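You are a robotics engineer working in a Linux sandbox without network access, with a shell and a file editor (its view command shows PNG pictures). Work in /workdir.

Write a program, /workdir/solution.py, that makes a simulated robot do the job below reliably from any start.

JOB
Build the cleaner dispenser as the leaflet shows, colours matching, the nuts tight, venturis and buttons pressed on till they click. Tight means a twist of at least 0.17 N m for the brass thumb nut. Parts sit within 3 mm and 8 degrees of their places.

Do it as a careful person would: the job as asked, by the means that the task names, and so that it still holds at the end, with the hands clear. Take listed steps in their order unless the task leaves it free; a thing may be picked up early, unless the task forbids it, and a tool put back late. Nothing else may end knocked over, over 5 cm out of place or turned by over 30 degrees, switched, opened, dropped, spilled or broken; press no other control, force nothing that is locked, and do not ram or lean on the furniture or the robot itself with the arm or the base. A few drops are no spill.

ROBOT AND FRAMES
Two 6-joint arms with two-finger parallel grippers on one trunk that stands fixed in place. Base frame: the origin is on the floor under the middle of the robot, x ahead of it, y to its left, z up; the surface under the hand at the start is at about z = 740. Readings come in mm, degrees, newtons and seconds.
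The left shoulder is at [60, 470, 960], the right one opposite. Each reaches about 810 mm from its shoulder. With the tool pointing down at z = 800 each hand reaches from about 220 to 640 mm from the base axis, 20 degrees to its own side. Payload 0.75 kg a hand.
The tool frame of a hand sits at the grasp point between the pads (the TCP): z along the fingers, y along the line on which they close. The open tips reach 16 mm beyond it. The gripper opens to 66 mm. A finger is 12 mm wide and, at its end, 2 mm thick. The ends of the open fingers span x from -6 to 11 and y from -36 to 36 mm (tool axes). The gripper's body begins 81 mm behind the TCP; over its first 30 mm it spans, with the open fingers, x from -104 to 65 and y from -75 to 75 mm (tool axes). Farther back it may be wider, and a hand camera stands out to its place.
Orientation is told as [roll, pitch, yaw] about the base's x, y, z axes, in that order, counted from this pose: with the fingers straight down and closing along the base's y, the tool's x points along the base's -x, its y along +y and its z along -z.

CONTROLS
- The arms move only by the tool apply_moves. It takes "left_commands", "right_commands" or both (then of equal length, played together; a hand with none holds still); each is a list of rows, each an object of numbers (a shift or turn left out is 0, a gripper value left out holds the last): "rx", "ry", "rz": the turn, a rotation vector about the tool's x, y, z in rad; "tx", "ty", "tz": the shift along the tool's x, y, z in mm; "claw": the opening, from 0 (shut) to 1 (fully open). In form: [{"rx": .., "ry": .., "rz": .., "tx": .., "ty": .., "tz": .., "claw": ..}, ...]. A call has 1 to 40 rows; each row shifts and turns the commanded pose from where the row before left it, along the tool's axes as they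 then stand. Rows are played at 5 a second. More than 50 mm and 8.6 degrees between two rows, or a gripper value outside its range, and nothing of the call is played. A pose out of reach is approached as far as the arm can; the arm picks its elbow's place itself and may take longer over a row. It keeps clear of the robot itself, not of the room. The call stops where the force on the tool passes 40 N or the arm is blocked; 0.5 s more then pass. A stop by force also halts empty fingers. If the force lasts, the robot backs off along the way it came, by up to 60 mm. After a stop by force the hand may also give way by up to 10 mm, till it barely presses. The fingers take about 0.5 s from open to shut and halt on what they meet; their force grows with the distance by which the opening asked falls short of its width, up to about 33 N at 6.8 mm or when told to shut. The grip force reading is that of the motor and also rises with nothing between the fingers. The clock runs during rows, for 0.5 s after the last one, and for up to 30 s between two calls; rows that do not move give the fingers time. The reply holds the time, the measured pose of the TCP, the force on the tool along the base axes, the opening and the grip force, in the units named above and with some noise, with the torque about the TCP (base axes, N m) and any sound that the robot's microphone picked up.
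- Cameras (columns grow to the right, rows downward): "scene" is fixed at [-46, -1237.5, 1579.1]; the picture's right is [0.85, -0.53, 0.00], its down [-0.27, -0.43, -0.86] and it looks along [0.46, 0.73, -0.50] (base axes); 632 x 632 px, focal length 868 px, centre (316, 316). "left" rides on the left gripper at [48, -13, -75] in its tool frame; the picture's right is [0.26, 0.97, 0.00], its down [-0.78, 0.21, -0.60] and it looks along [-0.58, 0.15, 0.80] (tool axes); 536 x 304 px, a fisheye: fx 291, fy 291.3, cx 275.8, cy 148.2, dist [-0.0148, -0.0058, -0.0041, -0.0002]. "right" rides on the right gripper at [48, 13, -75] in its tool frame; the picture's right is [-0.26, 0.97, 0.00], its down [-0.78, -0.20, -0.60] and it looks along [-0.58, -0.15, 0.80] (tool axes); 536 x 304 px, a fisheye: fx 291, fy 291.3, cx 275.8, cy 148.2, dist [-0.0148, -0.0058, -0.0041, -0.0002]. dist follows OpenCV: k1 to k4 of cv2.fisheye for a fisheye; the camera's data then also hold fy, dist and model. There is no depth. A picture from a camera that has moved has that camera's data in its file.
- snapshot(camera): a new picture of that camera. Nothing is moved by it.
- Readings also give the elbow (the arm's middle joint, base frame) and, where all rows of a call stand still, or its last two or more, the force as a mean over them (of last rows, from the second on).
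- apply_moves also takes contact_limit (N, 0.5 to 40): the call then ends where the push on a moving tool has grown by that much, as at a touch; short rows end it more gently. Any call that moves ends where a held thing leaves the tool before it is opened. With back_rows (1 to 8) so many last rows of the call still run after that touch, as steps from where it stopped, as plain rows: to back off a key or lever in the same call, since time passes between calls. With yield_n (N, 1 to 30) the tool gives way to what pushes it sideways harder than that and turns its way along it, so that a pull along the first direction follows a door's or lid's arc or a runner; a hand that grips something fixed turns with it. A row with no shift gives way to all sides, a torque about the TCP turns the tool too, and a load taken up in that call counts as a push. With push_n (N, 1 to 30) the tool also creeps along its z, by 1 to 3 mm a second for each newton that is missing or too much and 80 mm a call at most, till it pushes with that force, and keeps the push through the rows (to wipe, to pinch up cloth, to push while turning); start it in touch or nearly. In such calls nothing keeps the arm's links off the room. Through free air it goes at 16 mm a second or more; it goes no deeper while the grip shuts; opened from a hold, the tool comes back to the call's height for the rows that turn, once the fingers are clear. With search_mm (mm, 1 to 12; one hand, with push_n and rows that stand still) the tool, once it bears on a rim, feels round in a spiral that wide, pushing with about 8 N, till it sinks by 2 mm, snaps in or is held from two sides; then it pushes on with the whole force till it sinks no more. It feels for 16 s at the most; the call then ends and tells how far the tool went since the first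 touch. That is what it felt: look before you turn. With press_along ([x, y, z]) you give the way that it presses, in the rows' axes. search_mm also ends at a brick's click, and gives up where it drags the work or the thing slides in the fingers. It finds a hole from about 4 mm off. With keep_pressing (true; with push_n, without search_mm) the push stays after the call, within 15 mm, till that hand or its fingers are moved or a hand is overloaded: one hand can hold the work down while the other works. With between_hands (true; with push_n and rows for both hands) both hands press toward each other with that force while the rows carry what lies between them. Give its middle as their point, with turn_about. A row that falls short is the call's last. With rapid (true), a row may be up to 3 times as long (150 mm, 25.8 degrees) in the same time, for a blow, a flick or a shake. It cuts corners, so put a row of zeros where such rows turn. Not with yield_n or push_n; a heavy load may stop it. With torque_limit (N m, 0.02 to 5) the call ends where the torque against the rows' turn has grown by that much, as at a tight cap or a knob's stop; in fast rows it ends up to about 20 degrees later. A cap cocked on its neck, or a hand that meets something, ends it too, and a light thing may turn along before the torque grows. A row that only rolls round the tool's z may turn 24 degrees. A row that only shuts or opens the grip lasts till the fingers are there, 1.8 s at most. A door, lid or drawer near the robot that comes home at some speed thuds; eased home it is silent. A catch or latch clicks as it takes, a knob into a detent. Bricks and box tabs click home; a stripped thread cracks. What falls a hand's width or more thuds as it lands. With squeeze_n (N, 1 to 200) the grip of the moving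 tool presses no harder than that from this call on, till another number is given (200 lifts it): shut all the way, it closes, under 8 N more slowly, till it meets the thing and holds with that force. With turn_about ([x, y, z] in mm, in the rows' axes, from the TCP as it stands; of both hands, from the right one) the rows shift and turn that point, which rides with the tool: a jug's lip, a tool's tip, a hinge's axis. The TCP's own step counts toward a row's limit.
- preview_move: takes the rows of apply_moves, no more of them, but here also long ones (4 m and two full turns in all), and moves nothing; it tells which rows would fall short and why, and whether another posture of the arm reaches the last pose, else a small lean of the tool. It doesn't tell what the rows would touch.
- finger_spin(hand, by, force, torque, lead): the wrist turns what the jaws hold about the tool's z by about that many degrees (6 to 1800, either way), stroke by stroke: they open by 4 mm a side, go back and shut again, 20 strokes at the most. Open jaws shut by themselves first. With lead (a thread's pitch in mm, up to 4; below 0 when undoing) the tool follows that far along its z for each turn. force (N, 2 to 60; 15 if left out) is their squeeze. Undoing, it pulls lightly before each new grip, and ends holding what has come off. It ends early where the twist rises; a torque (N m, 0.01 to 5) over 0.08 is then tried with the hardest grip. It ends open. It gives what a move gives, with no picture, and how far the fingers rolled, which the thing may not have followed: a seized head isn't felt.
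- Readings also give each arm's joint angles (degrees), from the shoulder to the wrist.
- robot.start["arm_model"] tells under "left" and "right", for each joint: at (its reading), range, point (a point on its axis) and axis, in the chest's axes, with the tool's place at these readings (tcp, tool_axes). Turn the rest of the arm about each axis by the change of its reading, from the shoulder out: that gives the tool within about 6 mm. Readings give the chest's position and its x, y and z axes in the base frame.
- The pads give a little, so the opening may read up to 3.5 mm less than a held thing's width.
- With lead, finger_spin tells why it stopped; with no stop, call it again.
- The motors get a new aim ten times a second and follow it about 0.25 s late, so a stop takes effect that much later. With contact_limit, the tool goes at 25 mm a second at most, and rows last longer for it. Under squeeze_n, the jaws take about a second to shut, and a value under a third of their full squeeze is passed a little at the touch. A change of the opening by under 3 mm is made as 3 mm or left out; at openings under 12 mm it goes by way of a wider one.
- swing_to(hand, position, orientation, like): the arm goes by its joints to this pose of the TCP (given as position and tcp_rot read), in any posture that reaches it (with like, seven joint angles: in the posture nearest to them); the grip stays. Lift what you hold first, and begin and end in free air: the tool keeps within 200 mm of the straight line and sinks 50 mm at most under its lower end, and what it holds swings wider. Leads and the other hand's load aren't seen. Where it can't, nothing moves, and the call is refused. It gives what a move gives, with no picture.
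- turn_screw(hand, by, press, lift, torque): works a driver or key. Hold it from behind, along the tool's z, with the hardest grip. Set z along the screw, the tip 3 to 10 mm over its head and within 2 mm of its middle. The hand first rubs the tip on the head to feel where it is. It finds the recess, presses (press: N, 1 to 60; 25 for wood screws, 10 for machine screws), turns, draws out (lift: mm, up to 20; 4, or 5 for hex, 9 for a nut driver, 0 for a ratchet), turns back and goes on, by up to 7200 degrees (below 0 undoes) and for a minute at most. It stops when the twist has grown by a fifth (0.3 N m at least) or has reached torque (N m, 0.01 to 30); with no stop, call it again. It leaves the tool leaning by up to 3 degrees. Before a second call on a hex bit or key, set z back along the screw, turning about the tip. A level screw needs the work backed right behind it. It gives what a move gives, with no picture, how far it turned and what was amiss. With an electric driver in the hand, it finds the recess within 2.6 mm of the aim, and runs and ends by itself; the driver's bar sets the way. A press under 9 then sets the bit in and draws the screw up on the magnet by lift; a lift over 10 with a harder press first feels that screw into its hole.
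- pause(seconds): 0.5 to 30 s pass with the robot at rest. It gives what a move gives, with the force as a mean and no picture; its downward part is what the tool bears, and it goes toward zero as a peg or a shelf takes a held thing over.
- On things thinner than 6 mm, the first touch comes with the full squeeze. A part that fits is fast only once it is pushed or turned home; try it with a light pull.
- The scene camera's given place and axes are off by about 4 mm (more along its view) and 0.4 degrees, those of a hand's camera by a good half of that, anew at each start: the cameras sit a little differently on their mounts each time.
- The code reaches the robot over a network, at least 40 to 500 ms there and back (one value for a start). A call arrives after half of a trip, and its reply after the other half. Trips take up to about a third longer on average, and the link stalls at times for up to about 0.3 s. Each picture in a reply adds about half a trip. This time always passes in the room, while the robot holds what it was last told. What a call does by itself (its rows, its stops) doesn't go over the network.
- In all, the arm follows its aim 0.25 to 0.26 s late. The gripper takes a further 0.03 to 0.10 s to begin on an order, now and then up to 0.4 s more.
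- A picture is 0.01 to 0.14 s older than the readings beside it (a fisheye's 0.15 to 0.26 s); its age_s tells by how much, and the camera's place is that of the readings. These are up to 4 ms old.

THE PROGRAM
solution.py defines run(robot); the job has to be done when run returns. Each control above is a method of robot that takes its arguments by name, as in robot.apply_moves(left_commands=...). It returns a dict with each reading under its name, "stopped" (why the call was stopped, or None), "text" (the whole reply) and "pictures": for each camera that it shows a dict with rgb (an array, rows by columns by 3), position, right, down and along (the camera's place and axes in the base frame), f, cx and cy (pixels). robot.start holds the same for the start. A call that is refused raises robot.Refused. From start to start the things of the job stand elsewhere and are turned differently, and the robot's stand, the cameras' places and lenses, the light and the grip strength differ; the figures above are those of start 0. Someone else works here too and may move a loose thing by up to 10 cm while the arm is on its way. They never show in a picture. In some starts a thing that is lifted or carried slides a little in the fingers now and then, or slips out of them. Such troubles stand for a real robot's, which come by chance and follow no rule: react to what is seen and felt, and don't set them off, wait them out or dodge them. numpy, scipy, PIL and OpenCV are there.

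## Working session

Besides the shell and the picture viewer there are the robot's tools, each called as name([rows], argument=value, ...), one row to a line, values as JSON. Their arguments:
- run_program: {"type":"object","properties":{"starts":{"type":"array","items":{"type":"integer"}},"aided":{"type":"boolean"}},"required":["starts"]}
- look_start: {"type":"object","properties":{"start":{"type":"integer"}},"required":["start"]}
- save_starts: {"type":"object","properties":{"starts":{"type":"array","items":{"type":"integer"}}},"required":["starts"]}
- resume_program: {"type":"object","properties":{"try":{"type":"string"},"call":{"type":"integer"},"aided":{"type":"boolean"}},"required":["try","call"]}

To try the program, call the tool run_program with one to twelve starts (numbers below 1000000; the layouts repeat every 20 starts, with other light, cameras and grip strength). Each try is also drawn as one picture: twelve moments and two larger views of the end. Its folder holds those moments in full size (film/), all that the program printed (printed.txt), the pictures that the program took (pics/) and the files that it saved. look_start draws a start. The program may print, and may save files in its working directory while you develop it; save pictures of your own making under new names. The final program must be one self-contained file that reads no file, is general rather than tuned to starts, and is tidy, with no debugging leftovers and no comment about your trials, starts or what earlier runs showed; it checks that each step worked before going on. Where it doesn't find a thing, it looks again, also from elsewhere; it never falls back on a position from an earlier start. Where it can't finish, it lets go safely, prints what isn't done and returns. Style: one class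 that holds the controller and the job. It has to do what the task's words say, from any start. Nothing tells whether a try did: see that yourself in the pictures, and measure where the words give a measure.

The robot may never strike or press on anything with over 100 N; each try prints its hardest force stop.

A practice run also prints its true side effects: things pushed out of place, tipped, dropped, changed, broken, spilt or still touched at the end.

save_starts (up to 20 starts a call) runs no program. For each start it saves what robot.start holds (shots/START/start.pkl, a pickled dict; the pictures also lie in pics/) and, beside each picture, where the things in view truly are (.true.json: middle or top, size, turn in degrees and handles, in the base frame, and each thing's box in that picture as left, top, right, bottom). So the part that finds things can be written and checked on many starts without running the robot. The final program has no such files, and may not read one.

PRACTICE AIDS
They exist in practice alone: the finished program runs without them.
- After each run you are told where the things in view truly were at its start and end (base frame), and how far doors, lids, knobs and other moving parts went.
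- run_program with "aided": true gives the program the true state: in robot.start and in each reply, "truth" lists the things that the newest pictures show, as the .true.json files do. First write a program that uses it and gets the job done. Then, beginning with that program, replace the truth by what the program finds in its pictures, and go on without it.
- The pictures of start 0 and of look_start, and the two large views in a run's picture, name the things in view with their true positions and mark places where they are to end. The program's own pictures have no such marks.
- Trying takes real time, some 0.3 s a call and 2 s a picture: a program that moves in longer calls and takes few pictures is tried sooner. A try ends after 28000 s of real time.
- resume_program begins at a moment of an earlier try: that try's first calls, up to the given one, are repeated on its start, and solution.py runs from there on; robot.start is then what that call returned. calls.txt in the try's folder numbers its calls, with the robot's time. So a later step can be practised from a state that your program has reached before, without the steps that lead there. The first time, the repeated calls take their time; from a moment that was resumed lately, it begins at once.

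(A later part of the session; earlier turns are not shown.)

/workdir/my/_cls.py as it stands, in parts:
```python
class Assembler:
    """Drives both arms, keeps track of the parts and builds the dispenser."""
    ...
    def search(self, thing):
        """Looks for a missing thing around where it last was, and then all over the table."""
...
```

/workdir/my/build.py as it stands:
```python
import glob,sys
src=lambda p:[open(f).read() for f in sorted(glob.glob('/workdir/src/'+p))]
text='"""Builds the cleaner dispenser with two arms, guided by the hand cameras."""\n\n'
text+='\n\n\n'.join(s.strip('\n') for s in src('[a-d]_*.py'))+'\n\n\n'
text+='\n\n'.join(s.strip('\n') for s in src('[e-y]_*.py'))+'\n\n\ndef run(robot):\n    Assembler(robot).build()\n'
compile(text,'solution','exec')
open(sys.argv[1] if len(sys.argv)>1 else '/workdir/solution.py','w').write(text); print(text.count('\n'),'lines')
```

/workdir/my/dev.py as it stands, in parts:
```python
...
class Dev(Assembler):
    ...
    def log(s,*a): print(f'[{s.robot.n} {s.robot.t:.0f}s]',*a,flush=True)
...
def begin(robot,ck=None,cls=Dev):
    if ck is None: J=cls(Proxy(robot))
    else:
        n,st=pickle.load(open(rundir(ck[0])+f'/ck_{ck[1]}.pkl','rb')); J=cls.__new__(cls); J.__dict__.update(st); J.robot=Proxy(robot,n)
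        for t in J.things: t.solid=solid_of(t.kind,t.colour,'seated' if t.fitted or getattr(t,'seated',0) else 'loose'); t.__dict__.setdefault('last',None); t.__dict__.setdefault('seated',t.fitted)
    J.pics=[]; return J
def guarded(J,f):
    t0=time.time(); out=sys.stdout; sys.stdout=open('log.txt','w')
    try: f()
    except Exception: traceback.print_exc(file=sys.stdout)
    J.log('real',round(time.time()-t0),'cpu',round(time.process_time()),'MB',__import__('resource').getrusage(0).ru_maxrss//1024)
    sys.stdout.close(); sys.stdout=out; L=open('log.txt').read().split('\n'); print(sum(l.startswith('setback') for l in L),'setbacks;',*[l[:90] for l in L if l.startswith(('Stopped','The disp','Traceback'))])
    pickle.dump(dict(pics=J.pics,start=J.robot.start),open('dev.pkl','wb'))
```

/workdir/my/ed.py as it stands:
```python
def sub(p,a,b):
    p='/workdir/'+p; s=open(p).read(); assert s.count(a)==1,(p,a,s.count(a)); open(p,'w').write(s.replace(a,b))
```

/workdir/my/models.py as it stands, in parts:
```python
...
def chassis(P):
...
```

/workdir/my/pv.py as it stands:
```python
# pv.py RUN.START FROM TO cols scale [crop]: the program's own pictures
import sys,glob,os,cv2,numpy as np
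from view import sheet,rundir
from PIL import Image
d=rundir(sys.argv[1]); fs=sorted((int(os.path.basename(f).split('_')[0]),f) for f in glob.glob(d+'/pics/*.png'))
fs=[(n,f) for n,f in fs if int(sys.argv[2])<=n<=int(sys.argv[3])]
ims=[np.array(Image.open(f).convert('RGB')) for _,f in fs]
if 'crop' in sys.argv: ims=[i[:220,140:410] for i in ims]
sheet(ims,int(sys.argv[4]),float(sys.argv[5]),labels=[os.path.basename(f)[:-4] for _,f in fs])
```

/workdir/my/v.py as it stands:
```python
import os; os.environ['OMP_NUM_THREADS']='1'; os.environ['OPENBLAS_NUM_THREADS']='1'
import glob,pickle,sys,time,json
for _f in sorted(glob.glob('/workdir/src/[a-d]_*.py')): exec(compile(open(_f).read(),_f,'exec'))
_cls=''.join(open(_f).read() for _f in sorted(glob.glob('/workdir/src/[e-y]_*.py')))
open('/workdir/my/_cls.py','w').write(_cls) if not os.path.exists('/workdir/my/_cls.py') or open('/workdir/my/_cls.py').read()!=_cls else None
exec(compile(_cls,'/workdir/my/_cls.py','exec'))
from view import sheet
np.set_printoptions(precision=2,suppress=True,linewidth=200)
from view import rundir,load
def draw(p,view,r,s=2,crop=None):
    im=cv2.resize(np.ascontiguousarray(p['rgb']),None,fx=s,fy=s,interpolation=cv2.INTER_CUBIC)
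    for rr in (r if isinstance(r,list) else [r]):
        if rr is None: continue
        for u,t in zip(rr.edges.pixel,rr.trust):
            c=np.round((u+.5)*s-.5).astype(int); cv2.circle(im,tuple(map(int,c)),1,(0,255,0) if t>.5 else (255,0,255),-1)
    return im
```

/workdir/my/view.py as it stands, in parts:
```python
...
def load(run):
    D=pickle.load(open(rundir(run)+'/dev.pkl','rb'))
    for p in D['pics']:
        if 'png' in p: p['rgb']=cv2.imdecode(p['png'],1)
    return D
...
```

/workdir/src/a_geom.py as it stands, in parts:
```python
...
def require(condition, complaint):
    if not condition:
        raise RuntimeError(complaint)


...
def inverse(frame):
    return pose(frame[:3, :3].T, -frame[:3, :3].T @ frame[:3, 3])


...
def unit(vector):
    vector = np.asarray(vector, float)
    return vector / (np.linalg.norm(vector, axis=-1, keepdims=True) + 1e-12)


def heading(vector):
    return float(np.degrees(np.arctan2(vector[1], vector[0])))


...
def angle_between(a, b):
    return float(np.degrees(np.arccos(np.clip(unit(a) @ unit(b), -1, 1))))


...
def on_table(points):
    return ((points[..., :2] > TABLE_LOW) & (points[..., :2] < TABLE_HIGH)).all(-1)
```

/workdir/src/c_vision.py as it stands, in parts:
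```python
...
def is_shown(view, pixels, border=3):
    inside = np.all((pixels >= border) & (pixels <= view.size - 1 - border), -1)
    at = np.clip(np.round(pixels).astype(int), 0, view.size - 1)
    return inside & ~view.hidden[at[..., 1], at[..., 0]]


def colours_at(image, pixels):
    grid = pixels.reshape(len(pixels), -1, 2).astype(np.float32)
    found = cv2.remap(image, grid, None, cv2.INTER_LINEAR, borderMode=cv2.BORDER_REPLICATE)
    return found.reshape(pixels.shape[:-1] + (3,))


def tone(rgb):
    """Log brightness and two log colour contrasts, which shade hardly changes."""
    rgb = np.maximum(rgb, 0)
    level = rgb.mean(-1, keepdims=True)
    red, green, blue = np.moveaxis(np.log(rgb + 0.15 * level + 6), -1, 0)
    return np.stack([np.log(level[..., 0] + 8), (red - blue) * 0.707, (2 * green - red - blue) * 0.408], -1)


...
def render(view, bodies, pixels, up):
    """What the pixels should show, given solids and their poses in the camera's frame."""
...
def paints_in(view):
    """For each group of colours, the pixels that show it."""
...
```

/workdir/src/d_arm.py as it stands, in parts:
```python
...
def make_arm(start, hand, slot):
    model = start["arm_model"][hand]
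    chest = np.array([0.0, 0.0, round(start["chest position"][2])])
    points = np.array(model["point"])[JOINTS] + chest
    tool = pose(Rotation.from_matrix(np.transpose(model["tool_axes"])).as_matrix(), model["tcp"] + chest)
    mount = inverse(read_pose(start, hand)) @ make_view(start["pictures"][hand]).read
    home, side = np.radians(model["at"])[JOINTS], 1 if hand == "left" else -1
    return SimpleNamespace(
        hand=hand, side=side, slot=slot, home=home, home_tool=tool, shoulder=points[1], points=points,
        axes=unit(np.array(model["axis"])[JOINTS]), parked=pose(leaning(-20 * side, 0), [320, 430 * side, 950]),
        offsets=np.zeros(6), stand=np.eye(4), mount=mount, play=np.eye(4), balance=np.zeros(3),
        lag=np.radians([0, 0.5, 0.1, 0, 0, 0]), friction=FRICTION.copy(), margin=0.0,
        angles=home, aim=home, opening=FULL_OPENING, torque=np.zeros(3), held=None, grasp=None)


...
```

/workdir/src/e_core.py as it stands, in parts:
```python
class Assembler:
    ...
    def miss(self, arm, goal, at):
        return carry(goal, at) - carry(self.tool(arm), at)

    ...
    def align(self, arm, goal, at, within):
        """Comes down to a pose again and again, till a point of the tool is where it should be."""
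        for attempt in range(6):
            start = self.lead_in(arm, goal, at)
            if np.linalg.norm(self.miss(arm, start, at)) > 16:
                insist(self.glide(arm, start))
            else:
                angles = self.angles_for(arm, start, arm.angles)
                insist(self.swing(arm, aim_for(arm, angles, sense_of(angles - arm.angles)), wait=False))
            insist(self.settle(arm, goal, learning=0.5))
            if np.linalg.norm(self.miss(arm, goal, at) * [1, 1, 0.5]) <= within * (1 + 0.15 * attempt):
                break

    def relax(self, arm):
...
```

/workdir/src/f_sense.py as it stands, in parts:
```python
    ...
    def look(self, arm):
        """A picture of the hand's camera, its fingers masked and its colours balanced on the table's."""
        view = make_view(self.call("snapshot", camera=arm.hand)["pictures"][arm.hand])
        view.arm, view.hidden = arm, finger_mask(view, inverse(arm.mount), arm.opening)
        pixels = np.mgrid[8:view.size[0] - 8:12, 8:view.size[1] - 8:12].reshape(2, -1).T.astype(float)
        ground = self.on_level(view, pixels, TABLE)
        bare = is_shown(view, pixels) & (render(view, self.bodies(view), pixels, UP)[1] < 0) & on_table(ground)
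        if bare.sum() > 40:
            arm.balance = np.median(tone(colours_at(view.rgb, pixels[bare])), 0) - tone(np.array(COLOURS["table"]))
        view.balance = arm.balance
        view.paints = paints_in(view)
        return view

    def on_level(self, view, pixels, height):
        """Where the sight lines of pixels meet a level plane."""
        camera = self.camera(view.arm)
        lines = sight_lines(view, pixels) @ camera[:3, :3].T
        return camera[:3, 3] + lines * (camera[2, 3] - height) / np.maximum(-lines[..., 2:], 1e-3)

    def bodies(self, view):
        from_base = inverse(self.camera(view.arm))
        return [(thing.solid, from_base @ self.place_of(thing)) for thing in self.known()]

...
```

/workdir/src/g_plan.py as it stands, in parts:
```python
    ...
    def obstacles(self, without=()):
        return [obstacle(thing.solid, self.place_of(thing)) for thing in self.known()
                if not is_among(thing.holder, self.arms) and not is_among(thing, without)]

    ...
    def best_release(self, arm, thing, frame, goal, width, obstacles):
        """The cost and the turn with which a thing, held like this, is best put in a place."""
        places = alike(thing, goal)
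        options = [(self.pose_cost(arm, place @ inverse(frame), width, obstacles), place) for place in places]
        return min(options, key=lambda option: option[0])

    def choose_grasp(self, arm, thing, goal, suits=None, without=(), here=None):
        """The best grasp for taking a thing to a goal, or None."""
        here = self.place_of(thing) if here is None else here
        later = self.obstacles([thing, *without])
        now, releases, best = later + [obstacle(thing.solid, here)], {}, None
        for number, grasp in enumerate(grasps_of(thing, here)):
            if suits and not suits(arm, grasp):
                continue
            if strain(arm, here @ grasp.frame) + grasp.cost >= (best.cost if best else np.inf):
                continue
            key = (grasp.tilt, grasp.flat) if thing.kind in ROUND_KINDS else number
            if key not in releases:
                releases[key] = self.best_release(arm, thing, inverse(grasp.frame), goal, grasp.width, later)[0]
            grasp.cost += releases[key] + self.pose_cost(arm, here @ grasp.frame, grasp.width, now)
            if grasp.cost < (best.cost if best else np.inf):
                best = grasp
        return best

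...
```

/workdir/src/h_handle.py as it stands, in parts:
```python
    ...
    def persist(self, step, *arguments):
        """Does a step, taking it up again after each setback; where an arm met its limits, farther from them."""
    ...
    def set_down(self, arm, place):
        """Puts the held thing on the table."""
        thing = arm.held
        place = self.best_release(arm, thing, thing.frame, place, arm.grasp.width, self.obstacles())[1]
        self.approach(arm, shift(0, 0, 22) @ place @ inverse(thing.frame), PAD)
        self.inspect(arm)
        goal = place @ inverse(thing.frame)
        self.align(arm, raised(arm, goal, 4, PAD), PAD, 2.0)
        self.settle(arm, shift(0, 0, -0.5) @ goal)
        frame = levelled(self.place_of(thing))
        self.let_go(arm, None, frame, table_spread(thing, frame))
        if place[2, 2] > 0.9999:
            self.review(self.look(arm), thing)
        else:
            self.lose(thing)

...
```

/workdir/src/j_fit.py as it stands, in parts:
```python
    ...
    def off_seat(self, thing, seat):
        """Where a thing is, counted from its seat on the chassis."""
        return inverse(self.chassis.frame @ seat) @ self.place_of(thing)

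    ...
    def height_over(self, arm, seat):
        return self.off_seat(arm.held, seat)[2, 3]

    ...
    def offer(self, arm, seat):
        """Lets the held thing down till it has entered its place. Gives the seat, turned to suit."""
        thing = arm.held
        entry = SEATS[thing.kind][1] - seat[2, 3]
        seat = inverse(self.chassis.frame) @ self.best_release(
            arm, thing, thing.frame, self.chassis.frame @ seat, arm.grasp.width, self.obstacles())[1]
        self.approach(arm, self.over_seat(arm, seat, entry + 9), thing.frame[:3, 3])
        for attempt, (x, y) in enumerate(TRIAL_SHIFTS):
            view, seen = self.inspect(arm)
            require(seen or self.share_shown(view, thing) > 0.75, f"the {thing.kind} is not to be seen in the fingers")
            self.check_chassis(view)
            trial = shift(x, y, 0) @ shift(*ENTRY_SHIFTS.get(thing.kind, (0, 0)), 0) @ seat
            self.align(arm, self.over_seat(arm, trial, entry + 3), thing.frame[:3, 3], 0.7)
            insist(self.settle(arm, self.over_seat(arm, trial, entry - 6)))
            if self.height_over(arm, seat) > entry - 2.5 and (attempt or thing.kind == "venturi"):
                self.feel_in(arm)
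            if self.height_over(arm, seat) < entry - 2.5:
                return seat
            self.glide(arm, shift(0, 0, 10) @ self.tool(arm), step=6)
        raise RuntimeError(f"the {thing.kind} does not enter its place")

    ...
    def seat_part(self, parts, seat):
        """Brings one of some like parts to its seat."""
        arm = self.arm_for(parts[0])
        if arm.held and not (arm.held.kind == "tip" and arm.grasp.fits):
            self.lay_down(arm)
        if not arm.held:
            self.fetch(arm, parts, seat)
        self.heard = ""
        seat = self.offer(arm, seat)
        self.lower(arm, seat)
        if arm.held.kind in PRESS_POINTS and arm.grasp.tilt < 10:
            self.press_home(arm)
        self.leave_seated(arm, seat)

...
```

```bash
cd /workdir; grep "release cost" runs/059_start303/log.txt; tail -32 runs/059_start303/log.txt | cut -c1-140
```

```text
[182 336s] release cost 1.4662185105899195 nominal 1.5650629416396495
[237 417s] release cost 1.6490503778022636 nominal 1.7450645924211459
[267 458s] release cost 2.7763813349052677 nominal 2.6952506990196223
[303 516s] release cost 1.1542749301843385 nominal 1.1770569228114276
[327 553s] release cost 0.714490632343228 nominal 0.688020435527906
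[354 594s] release cost 0.6662041086237741 nominal 0.6722392545668922
[381 635s] release cost 1.7772652334341812 nominal 1.7852782070866242
[407 672s] release cost 0.00033293698712501317 nominal 0.00019637552481815515
[433 710s] release cost 0.6556815494453989 nominal 0.6404947910773024
[539 869s] release cost 1.2554786052674949 nominal 1.2043500012394681
[569 915s] release cost 1.184785807602691 nominal 1.1460915937982945
[561 900s] pick right nut brass [546.2, -163.7, 740.0, 14.8, 0.0] tilt 16 w 24.0 cost 3.1
[564 908s]     settle miss [1.6, -0.9, 1.0]
[565 908s]   see 87 nut brass (0.74, 38, 0.1) d(tool) [-0.3, 0.5, 0.0]
[568 913s]     settle miss [-0.5, 1.3, -0.1]
[569 915s]   held 23.6 pt [3.8, 0.0, 11.8]
[569 915s] release cost 1.184785807602691 nominal 1.1460915937982945
[569 915s] CK offer pic 88
   14 677.2 False inf 9.4
   29 667.1 False inf 9.7
   44 654.7 False inf 9.8
   59 640.9 False inf 8.7
   74 626.4 False inf 6.9
   89 612.2 False inf 7.0
   104 599.5 False inf 4.6
   119 589.1 True 2.3523390287604 2.3
   134 581.9 True 1.3599177494129964 9.2
   149 578.5 True 1.184785807602691 9.5
   164 579.3 True 1.2253046335384405 9.5
   179 584.1 True 1.5859917108827817 9.4
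   -166 592.5 True 2.8918256757873535 9.5
   -151 603.9 False inf 9.4
   -136 617.2 False inf 9.5
   -121 631.6 False inf 2.2
   -106 646.0 False inf 4.4
   -91 659.4 False inf 7.0
   -76 671.0 False inf 6.9
   -61 680.2 False inf 8.2
   -46 686.3 False inf 9.5
   -31 689.2 False inf 9.5
   -16 688.5 False inf 9.5
   -1 684.5 False inf 9.5
[569 915s] real 862 cpu 33 MB 171
```

```bash
cd /workdir/my; python3 - <<'E'
from v import *
m=np.array([[-.26,.97,0],[-.78,-.2,-.6],[-.58,-.15,.8]]).T
for n in (652,660):
    j=json.load(open(f'/workdir/runs/058_start303/pics/{n}_right.json')); R=np.array([j['right'],j['down'],j['along']]).T@np.linalg.inv(m)
    p=np.array(j['position'])-R@[48,13,-75]
    print(n,'tcp',p,'y heading',heading(R[:,1]),'tilt',angle_between(R[:,2],-UP),'toward',heading(R[:,2]),'stretch',np.linalg.norm(p-200*unit(R[:,2])-[60,-470,960]))
E
grep -n "setback" -B4 ../runs/059_start303/log.txt | cut -c1-150
```

```text
652 tcp [ 543.87 -169.7   805.81] y heading 117.65552912856005 tilt 13.489280461449708 toward 34.892101477991 stretch 524.4540373140628
660 tcp [312.65  45.56 828.48] y heading 12.804637649447631 tilt 9.01968749895054 toward -71.7456173951909 stretch 600.5938553990729
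94-[165 306s] STEP install_venturi_white_-68.0
95-[166 311s] pick left venturi white [359.3, 208.7, 740.0, -114.0, 0.0] tilt 0 w 20 cost 1.7
96-[169 317s]     settle miss [-0.4, 0.8, -2.0]
97-[170 317s]   lose venturi white [359.3, 208.7, 740.0, -114.0, 0.0] pic 42
98:setback: the venturi is not where it was
```

```bash
cd /workdir; python3 - <<'E'
import glob,re,numpy as np,collections
big=[];lat=collections.defaultdict(list);last=[]
for f in glob.glob('runs/04[6-8]_start*/log.txt')+glob.glob('runs/05[569]_start*/log.txt'):
    L=open(f).read().split('\n'); kind=None; prev=None; run=0
    for l in L:
        m=re.search(r'\] pick \w+ (\w+)',l)
        if m: kind=m[1]; off=False
        if 'set_down' in l: kind=None
        m=re.search(r'settle miss (\[.*?\])( rel (\[.*\]))?',l)
        if m:
            prev=eval(m[1]); run+=1
            if m[3] and kind: r=eval(m[3]); lat[kind].append((round(float(np.hypot(*r[:2])),1),r[2],f[5:-8]))
            continue
        if prev and ('  held' in l or ' nut [' in l): last.append((round(float(np.linalg.norm(np.multiply(prev,[1,1,.5]))),1),run,f[5:-8],l[:30]))
        prev=None; run=0
print(len(last),sorted(last)[-6:])
E_={'venturi':15.5,'tip':11,'piston':21,'cover':38.7,'nut':9.6,'spring':33.2,'button':11.5}
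for k,v in lat.items():
    v=sorted(x for x in v if x[1]<E_[k]-2.5 and x[0]<30); print(k,len(v),[x[:2] for x in v[-5:]])
E
```

```text
863 [(1.5, 1, '056_start108', '[1338 2208s]   held 15.2 pt [4'), (1.5, 1, '056_start119', '[564 991s]   held 8.7 pt [3.7,'), (1.6, 1, '048_start107', '[712 1202s]     nut [-109.2, 4'), (1.6, 1, '056_start106', '[660 1086s]     nut [-109.7, 4'), (1.6, 2, '048_start112', '[726 1236s]     nut [110.6, 46'), (1.7, 2, '055_start109', '[412 651s]   held 13.7 pt [4.7')]
venturi 196 [(1.1, 9.7), (1.1, 9.8), (1.2, 9.6), (1.2, 10.1), (1.2, 11.2)]
tip 183 [(3.3, 2.8), (3.3, 2.9), (3.7, 2.8), (3.8, 2.7), (4.0, 2.8)]
piston 186 [(1.3, 9.7), (1.4, 0.3), (1.5, 17.1), (1.6, 17.8), (1.7, 0.3)]
cover 90 [(1.3, 0.8), (1.4, 0.9), (1.5, 33.1), (1.6, 1.2), (1.6, 5.5)]
nut 66 [(1.5, -2.9), (2.1, 3.4), (2.7, 4.8), (2.9, 5.2), (3.4, 5.5)]
spring 240 [(1.3, 26.9), (1.4, 27.3), (1.6, 27.2), (1.6, 27.6), (2.0, 0.1)]
button 96 [(1.1, 2.0), (1.1, 2.2), (1.1, 5.5), (1.2, 1.1), (1.5, 4.2)]
```

```bash
cd /workdir; awk '$2>120 && $2<420' runs/058_start309/calls.txt | awk '{printf "%s:%s ", $1,substr($4,1,2)}' | cut -c1-1500; echo; ls runs/058_start309/pics/*.png | sed 's/.*\///; s/.png//' | sort -n | sed -n '28,62p' | tr '\n' ' '
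```

```text
58:ap 59:ap 60:sw 61:pa 62:sn 63:sw 64:sw 65:pa 66:sw 67:pa 68:ap 69:ap 70:sn 71:ap 72:sw 73:pa 74:sn 75:ap 76:sw 77:pa 78:ap 79:ap 80:sw 81:pa 82:sn 83:sw 84:sw 85:pa 86:sw 87:pa 88:ap 89:ap 90:sn 91:ap 92:sw 93:pa 94:sn 95:ap 96:sw 97:pa 98:ap 99:ap 100:sw 101:pa 102:sn 103:sw 104:pa 105:ap 106:sw 107:pa 108:ap 109:ap 110:ap 111:ap 112:ap 113:sn 114:pa 115:ap 116:sw 117:pa 118:sn 119:ap 120:sw 121:pa 122:ap 123:ap 124:sw 125:pa 126:sn 127:sw 128:pa 129:ap 130:sw 131:pa 132:ap 133:ap 134:ap 135:ap 136:ap 137:sn 138:pa 139:ap 140:sw 141:pa 142:sn 143:ap 144:sw 145:pa 146:ap 147:ap 148:sw 149:pa 150:sn 151:ap 152:sw 153:pa 154:ap 155:ap 156:sw 157:pa 158:ap 159:sw 160:pa 161:ap 162:ap 163:ap 164:ap 165:ap 166:sn 167:ap 168:sw 169:pa 170:sn 171:ap 172:sw 173:pa 174:ap 175:ap 176:sw 177:pa 178:sn 179:ap 180:sw 181:pa 182:ap 183:ap 184:sw 185:pa 186:ap 187:sw 188:pa 189:ap 190:ap 191:ap 192:ap 193:ap 194:sn 195:ap 196:sn 197:ap 198:sn 199:ap 200:ap 201:sn 202:ap 203:sn 204:ap 205:ap 206:sw 207:pa 208:sn 209:ap 210:sw 211:pa 212:ap 213:ap 214:sw 215:pa 216:sn 217:sw 218:sw 219:pa 220:sw 221:pa 222:sw 223:pa 224:sw 225:pa 226:sw 227:pa 228:sw 

094_left 103_left 112_left 117_left 126_right 139_left 144_left 153_right 166_left 171_left 180_right 198_left 203_left 211_right 229_left 231_left 234_left 237_right 239_right 245_left 253_left 272_left 277_left 285_left 304_left 308_left 317_left 342_left 346_left 355_left 370_left 375_left 386_left 399_left 403_left 
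```

```bash
cd /workdir/my; python3 pv.py 58.309 112 211 4 0.6
```

```text
(no output)
```

View /workdir/my/a.png

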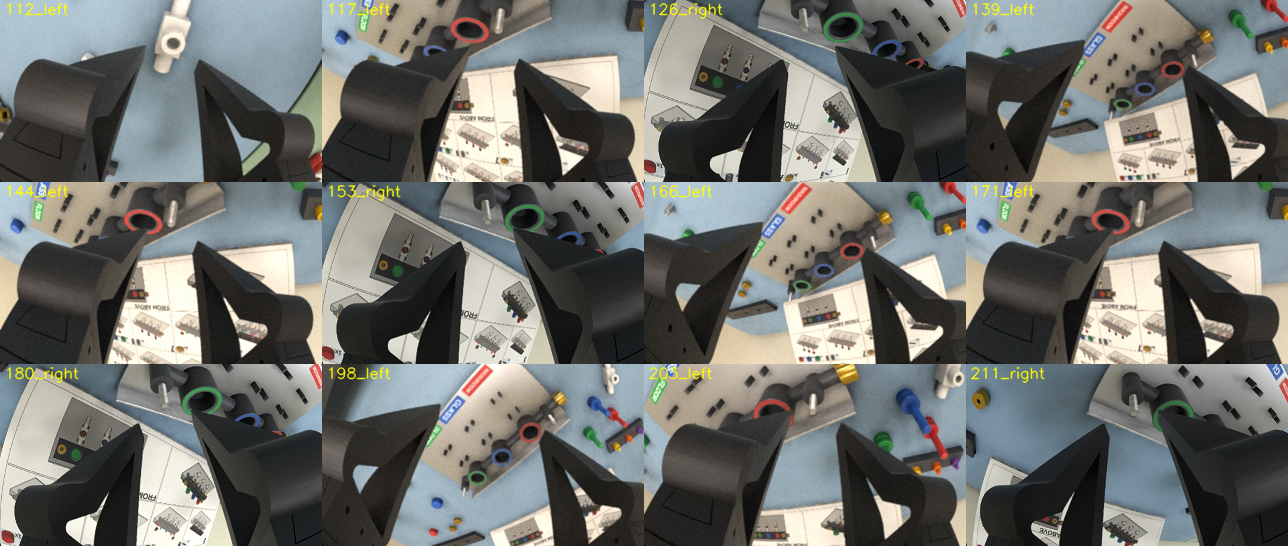

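```bash
cd /workdir; python3 - <<'E'
import sys; sys.path.insert(0,'my')
from ed import sub
sub('src/g_plan.py','''    def choose_grasp(self''','''    def turned_to_suit(self, arm, goal):
        """A place for the held thing, turned so that the hand reaches it as the thing sits, or as it was meant to."""
        for frame in (arm.held.frame, inverse(arm.grasp.frame)):
            cost, place = self.best_release(arm, arm.held, frame, goal, arm.grasp.width, self.obstacles())
            if cost < np.inf:
                return place
        raise RuntimeError(f"the place of the {arm.held.kind} is out of reach")

    def choose_grasp(self''')
sub('src/h_handle.py','''        thing = arm.held
        place = self.best_release(arm, thing, thing.frame, place, arm.grasp.width, self.obstacles())[1]
''','''        thing, place = arm.held, self.turned_to_suit(arm, place)
''')
sub('src/j_fit.py','''        seat = inverse(self.chassis.frame) @ self.best_release(
            arm, thing, thing.frame, self.chassis.frame @ seat, arm.grasp.width, self.obstacles())[1]
''','''        seat = inverse(self.chassis.frame) @ self.turned_to_suit(arm, self.chassis.frame @ seat)
''')
sub('src/j_fit.py','''            if self.height_over(arm, seat) < entry - 2.5:
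                return seat
''','''            *aside, height = self.off_seat(thing, seat)[:3, 3]
            if height < entry - 2.5 and np.hypot(*aside) < 6:
                return seat
''')
sub('src/e_core.py','''            if np.linalg.norm(self.miss(arm, goal, at) * [1, 1, 0.5]) <= within * (1 + 0.15 * attempt):
                break
''','''            miss = np.linalg.norm(self.miss(arm, goal, at) * [1, 1, 0.5])
            if miss <= within * (1 + 0.15 * attempt):
                return
        require(miss < within + 3, "the hand's place is blocked or out of reach")
''')
E
cat > solution.py <<'E'
import sys; sys.path.insert(0,'/workdir/my')
from dev import *
class D(Dev):
    def remeasure(s,view,thing,spread):
        if thing is s.chassis:
            pickle.dump(({k:v for k,v in vars(s).items() if k not in('robot','pics','_p','_nut')},view),open(f're_{len(s.pics)-1}.pkl','wb'))
        return super().remeasure(view,thing,spread)
    def match(s,view,thing):
        r=super().match(view,thing)
        if thing is s.chassis and not s._surveying: s.log('      match',r and (round(r.quality,2),round(r.support),round(r.surprise,1),round(r.moved,1)))
        return r
def run(robot):
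    J=begin(robot,cls=D); J.verbose=2
    def f(): J.persist(J.get_ready); J.persist(J.draw_chassis_near)
    guarded(J,f)
E
```

```text
(no output)
```

run_program(starts=[309], aided=true)

```text
start 309: the program ran to its end; ended at 407 s after 224 calls; force stops 0; side effects: none; picture: runs/060_start309/film.png
truly, at the start (base frame, mm): dispenser chassis middle [568.0, -96.0, 771.0], turned -73.0 degrees; red piston middle [564.0, 173.0, 770.0], turned 95.0 degrees; yellow metering tip middle [646.0, 154.0, 758.0], turned 85.0 degrees; return spring middle [327.0, -268.0, 751.0], turned 123.0 degrees; blue piston middle [515.0, 143.0, 770.0], turned 70.0 degrees; purple metering tip middle [653.0, 234.0, 758.0], turned 85.0 degrees; return spring middle [412.0, -360.0, 751.0], turned 55.0 degrees; green piston middle [570.0, 106.0, 770.0], turned 94.0 degrees; orange metering tip middle [650.0, 194.0, 758.0], turned 85.0 degrees; return spring middle [458.0, -481.0, 751.0], turned 102.0 degrees; valve cover middle [703.0, -457.0, 747.0], turned -92.0 degrees; venturi middle [382.0, 6.0, 756.0], turned -112.0 degrees; red push button middle [595.0, -448.0, 749.0], turned 85.0 degrees; venturi middle [378.0, 72.0, 756.0], turned -88.0 degrees; blue push button middle [501.0, -293.0, 749.0], turned 69.0 degrees; venturi middle [480.0, 201.0, 756.0], turned -110.0 degrees
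truly, at the end (base frame, mm): dispenser chassis middle [290.0, -9.0, 771.0], turned -92.0 degrees; red piston middle [564.0, 173.0, 770.0], turned 95.0 degrees; yellow metering tip middle [646.0, 154.0, 758.0], turned 85.0 degrees; return spring middle [327.0, -268.0, 751.0], turned 123.0 degrees; blue piston middle [515.0, 143.0, 770.0], turned 70.0 degrees; purple metering tip middle [653.0, 234.0, 758.0], turned 85.0 degrees; return spring middle [412.0, -360.0, 751.0], turned 55.0 degrees; green piston middle [570.0, 106.0, 770.0], turned 94.0 degrees; orange metering tip middle [650.0, 194.0, 758.0], turned 85.0 degrees; return spring middle [458.0, -481.0, 751.0], turned 102.0 degrees; valve cover middle [703.0, -457.0, 747.0], turned -92.0 degrees; venturi middle [397.0, 280.0, 756.0], turned -91.0 degrees; red push button middle [595.0, -448.0, 749.0], turned 85.0 degrees; venturi middle [336.0, 191.0, 756.0], turned -90.0 degrees; blue push button middle [501.0, -293.0, 749.0], turned 69.0 degrees; venturi middle [480.0, 201.0, 756.0], turned -110.0 degrees
3 setbacks;
```

```bash
cd /workdir; sed -n '/STEP draw_chassis/,$p' runs/060_start309/log.txt | grep -v "settle miss\|pulled" | cut -c1-140 | tail -50; ls runs/060_start309/re_*
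```

```text
[129 234s]       match (0.29, 125, 2.5, np.float64(1.4))
[129 234s]   see 31 chassis steel None d(tool) [0.0, 0.0, 0.0]
[140 255s]       match (0.78, 382, 0.2, np.float64(5.0))
[140 255s]   see 32 chassis steel (0.78, 382, 0.2) d(tool) [-3.8, -2.8, 0.8]
[140 255s]   found [571.0, -97.7, 740.0, -72.9, 0.0]
setback: the chassis is not where it was
[140 255s] RECOVER [('left', 65.5, None), ('right', 65.9, None)] pic 33
[145 262s]       match (0.78, 334, 0.3, np.float64(0.3))
[145 262s]       match (0.78, 334, 0.1, np.float64(0.3))
[145 262s]       match (0.78, 334, 0.3, np.float64(0.3))
[145 262s]   see 33 chassis steel (0.78, 334, 0.3) d(tool) [-0.1, 0.3, 0.1]
[153 276s]       match (0.27, 118, 2.5, np.float64(1.4))
[153 276s]       match (0.27, 117, 1.4, np.float64(1.4))
[153 276s]       match (0.27, 118, 2.5, np.float64(1.4))
[153 276s]   see 34 chassis steel None d(tool) [0.0, 0.0, 0.0]
[164 297s]       match (0.79, 391, 0.2, np.float64(4.9))
[164 297s]   see 35 chassis steel (0.79, 391, 0.2) d(tool) [-3.7, -3.1, 0.8]
[164 297s]   found [571.0, -97.7, 740.0, -73.0, 0.0]
setback: the chassis is not where it was
[164 297s] RECOVER [('left', 65.5, None), ('right', 65.9, None)] pic 36
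[169 304s]       match (0.77, 333, 0.9, np.float64(0.7))
[169 304s]       match (0.77, 332, 0.1, np.float64(0.7))
[169 304s]       match (0.77, 333, 0.9, np.float64(0.7))
[169 304s]   see 36 chassis steel (0.77, 333, 0.9) d(tool) [0.1, 0.6, -0.0]
[177 318s]       match (0.45, 195, 2.7, np.float64(1.5))
[177 318s]       match (0.45, 195, 0.7, np.float64(1.5))
[177 318s]       match (0.45, 195, 2.7, np.float64(1.5))
[177 318s]   see 37 chassis steel (0.45, 195, 2.7) d(tool) [1.3, -0.4, 0.1]
[184 328s] drag [32, 24] [571.1, -97.8, 740.0, -73.0, 0.0] -> [428.5, -54.9, 740.0, -81.5, 0.0]
[185 334s]   dragged [427.1, -56.8, 740.0, -82.7, 0.0]
[196 354s]       match (0.78, 401, 0.9, np.float64(15.0))
[196 354s]       match (0.78, 400, 0.0, np.float64(0.4))
[196 354s]   see 38 chassis steel (0.78, 400, 0.0) d(tool) [-1.6, 5.2, 0.1]
[196 354s]   found [429.2, -57.3, 740.0, -83.1, 0.0]
[200 361s]       match (0.76, 317, 0.4, np.float64(0.4))
[200 361s]       match (0.76, 317, 0.0, np.float64(0.5))
[200 361s]       match (0.76, 317, 0.4, np.float64(0.4))
[200 361s]   see 39 chassis steel (0.76, 317, 0.4) d(tool) [-0.3, 0.3, 0.0]
[208 374s]       match (0.78, 290, 0.9, np.float64(0.8))
[208 374s]       match (0.78, 288, 0.1, np.float64(0.8))
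[208 374s]       match (0.78, 290, 0.9, np.float64(0.8))
[208 374s]   see 40 chassis steel (0.78, 290, 0.9) d(tool) [-0.6, -0.3, 0.1]
[212 380s] drag [12, 12] [429.7, -57.1, 740.0, -83.2, 0.0] -> [286.0, -12.0, 740.0, -90.0, 0.0]
[213 386s]   dragged [285.0, -12.5, 740.0, -91.0, 0.0]
[224 407s]       match (0.77, 398, 1.5, np.float64(19.2))
[224 407s]       match (0.77, 397, 0.1, np.float64(0.7))
[224 407s]   see 41 chassis steel (0.77, 397, 0.1) d(tool) [4.3, 6.6, -0.4]
[224 407s]   found [288.3, -13.5, 740.0, -91.8, 0.0]
[224 407s] CK draw_chassis_near pic 42
[224 407s] real 345 cpu 17 MB 199
runs/060_start309/re_27.pkl
runs/060_start309/re_28.pkl
runs/060_start309/re_30.pkl
runs/060_start309/re_31.pkl
runs/060_start309/re_33.pkl
runs/060_start309/re_34.pkl
runs/060_start309/re_36.pkl
runs/060_start309/re_37.pkl
runs/060_start309/re_39.pkl
runs/060_start309/re_40.pkl
```

```bash
cd /workdir/my; python3 - <<'E'
from v import *
for d in sorted(glob.glob('/workdir/runs/048_start*')+glob.glob('/workdir/runs/060_start*')):
    P=pickle.load(open(d+'/dev.pkl','rb'))['pics']; out=[]
    for cam in ('left','right'):
        B=np.array([p['balance'] for p in P if p['cam']==cam]); m=np.median(B,0); e=np.linalg.norm((B-m)[:,1:],axis=1)
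        out.append(f"{cam[0]} med {m} first {B[0]} lum {B[:,0].min():.2f}..{B[:,0].max():.2f} hue dev p90 {np.percentile(e,90):.2f} max {e.max():.2f} n>.08 {(e>.08).sum()}")
    print(d[-3:],' | '.join(out))
E
```

```text
102 l med [ 0.17  0.07 -0.  ] first [ 0.17  0.08 -0.  ] lum 0.02..0.31 hue dev p90 0.00 max 0.01 n>.08 0 | r med [0.16 0.03 0.01] first [0.21 0.04 0.  ] lum -0.07..0.30 hue dev p90 0.01 max 0.02 n>.08 0
104 l med [ 0.1   0.07 -0.01] first [ 0.08  0.07 -0.01] lum -0.05..0.26 hue dev p90 0.01 max 0.02 n>.08 0 | r med [ 0.09  0.1  -0.  ] first [ 0.11  0.1  -0.01] lum -0.14..0.19 hue dev p90 0.01 max 0.03 n>.08 0
105 l med [0.11 0.07 0.  ] first [-0.04  0.08 -0.  ] lum -0.06..0.23 hue dev p90 0.01 max 0.02 n>.08 0 | r med [-0.04  0.09 -0.  ] first [-0.04  0.08 -0.  ] lum -0.29..0.10 hue dev p90 0.01 max 0.04 n>.08 0
107 l med [ 0.07  0.04 -0.01] first [-0.05  0.05 -0.01] lum -0.17..0.17 hue dev p90 0.01 max 0.03 n>.08 0 | r med [ 0.02  0.11 -0.02] first [ 0.05  0.11 -0.02] lum -0.22..0.20 hue dev p90 0.01 max 0.03 n>.08 0
112 l med [ 0.19  0.08 -0.02] first [ 0.22  0.09 -0.02] lum 0.00..0.35 hue dev p90 0.00 max 0.01 n>.08 0 | r med [ 0.2   0.05 -0.02] first [ 0.23  0.05 -0.02] lum 0.06..0.35 hue dev p90 0.01 max 0.02 n>.08 0
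114 l med [ 0.08  0.09 -0.  ] first [ 0.06  0.11 -0.01] lum -0.11..0.15 hue dev p90 0.01 max 0.02 n>.08 0 | r med [-0.03  0.1   0.01] first [-0.02  0.1   0.  ] lum -0.24..0.08 hue dev p90 0.01 max 0.04 n>.08 0
115 l med [0.03 0.07 0.  ] first [-0.02  0.08  0.  ] lum -0.17..0.14 hue dev p90 0.01 max 0.02 n>.08 0 | r med [0.07 0.08 0.  ] first [ 0.11  0.08 -0.  ] lum -0.21..0.19 hue dev p90 0.01 max 0.03 n>.08 0
116 l med [ 0.04  0.03 -0.01] first [-0.01  0.04 -0.01] lum -0.11..0.14 hue dev p90 0.00 max 0.01 n>.08 0 | r med [-0.05  0.06 -0.01] first [ 0.06  0.06 -0.01] lum -1.09..0.11 hue dev p90 0.01 max 0.09 n>.08 1
117 l med [-0.03  0.02  0.  ] first [-0.16  0.02 -0.  ] lum -0.21..0.13 hue dev p90 0.00 max 0.01 n>.08 0 | r med [-0.03  0.03  0.  ] first [-0.02  0.03 -0.  ] lum -0.38..0.15 hue dev p90 0.00 max 0.03 n>.08 0
118 l med [-0.03  0.08 -0.01] first [-0.01  0.09 -0.02] lum -0.14..0.15 hue dev p90 0.01 max 0.01 n>.08 0 | r med [-0.04  0.11 -0.02] first [-0.    0.1  -0.02] lum -0.21..0.15 hue dev p90 0.01 max 0.02 n>.08 0
123 l med [ 0.19  0.1  -0.03] first [ 0.14  0.1  -0.03] lum 0.03..0.28 hue dev p90 0.01 max 0.02 n>.08 0 | r med [ 0.    0.08 -0.02] first [ 0.04  0.08 -0.03] lum -0.21..0.13 hue dev p90 0.01 max 0.04 n>.08 0
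131 l med [ 0.    0.08 -0.01] first [-0.01  0.09 -0.01] lum -0.15..0.12 hue dev p90 0.00 max 0.01 n>.08 0 | r med [ 0.01  0.06 -0.  ] first [ 0.07  0.06 -0.  ] lum -0.29..0.16 hue dev p90 0.00 max 0.02 n>.08 0
309 l med [ 0.23  0.06 -0.01] first [ 0.21  0.06 -0.01] lum -0.13..0.32 hue dev p90 0.00 max 0.02 n>.08 0 | r med [ 0.07 -0.   -0.  ] first [ 0.11 -0.   -0.  ] lum -0.21..0.13 hue dev p90 0.19 max 0.20 n>.08 4
```

```bash
cd /workdir; python3 - <<'E'
import sys; sys.path.insert(0,'my')
from ed import sub
sub('src/f_sense.py','''        pixels = np.mgrid[8:view.size[0] - 8:12, 8:view.size[1] - 8:12].reshape(2, -1).T.astype(float)
        ground = self.on_level(view, pixels, TABLE)
        bare = is_shown(view, pixels) & (render(view, self.bodies(view), pixels, UP)[1] < 0) & on_table(ground)
        if bare.sum() > 40:
            arm.balance = np.median(tone(colours_at(view.rgb, pixels[bare])), 0) - tone(np.array(COLOURS["table"]))
        view.balance = arm.balance
        view.paints = paints_in(view)
        return view
''','''        view.balance = self.balance_of(view)
        view.paints = paints_in(view)
        return view

    def balance_of(self, view):
        """How the table's tone in a picture differs from its own. What has not the usual hue is not taken for table."""
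        pixels = np.mgrid[8:view.size[0] - 8:12, 8:view.size[1] - 8:12].reshape(2, -1).T.astype(float)
        ground = self.on_level(view, pixels, TABLE)
        bare = is_shown(view, pixels) & (render(view, self.bodies(view), pixels, UP)[1] < 0) & on_table(ground)
        tones = tone(colours_at(view.rgb, pixels))[bare] - tone(np.array(COLOURS["table"]))
        if len(tones) > 40:
            view.arm.casts.append(np.median(tones, 0))
        usual = np.median(view.arm.casts, 0)
        tones = tones[np.linalg.norm((tones - usual)[:, 1:], axis=1) < 0.08]
        return np.median(tones, 0) if len(tones) > 40 else usual
''')
sub('src/d_arm.py','play=np.eye(4), balance=np.zeros(3),','play=np.eye(4), casts=[np.zeros(3)],')
sub('my/dev.py',"        for t in J.things: t.solid","        for a in J.arms: a.__dict__.setdefault('casts',[getattr(a,'balance',0)])\n        for t in J.things: t.solid")
E
cd my; python3 - <<'E'
from dev import *
for n in (27,28,30,31,34,37,40):
    st,view=pickle.load(open(f'/workdir/runs/060_start309/re_{n}.pkl','rb')); J=Assembler.__new__(Assembler); J.__dict__.update(st)
    view.arm.casts=[np.array([.1,.0 if view.arm.hand=='right' else .06,0])]*5
    b=view.balance; q=J.match(view,J.chassis).quality; view.balance=J.balance_of(view); print(n,view.arm.hand,b,round(q,2),view.balance,round(J.match(view,J.chassis).quality,2))
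E
```

```text
27 left [ 0.15  0.06 -0.01] 0.75 [ 0.14  0.06 -0.01] 0.75
28 right [-0.04  0.2  -0.01] 0.25 [-0.19 -0.   -0.  ] 0.72
30 left [ 0.04  0.06 -0.01] 0.77 [ 0.03  0.06 -0.01] 0.77
31 right [-0.06  0.18 -0.01] 0.29 [-0.25  0.   -0.  ] 0.76
34 right [-0.11  0.19 -0.01] 0.27 [-0.24  0.    0.  ] 0.76
37 right [-0.21  0.13 -0.01] 0.45 [-0.34  0.    0.  ] 0.76
40 right [ 0.07 -0.    0.  ] 0.78 [ 0.06 -0.01  0.  ] 0.78
```

```bash
cd /workdir; python3 - <<'E'
import sys; sys.path.insert(0,'my')
from ed import sub
sub('src/j_fit.py','''        if arm.held and not (arm.held.kind == "tip" and arm.grasp.fits):
''','''        if arm.held and (arm.held.kind != "tip" or not arm.grasp.fits or arm.margin):
''')
E
python3 my/build.py my/out.py; python3 my/lint.py | tail -3;  awk 'length>120{print FILENAME":"FNR":"$0}' src/*.py; cp my/whole.py solution.py
```

```text
2095 lines
unused in on_valve {'arm'}
undefined []
lines 2096 >120 0 >130 0 max 120
```

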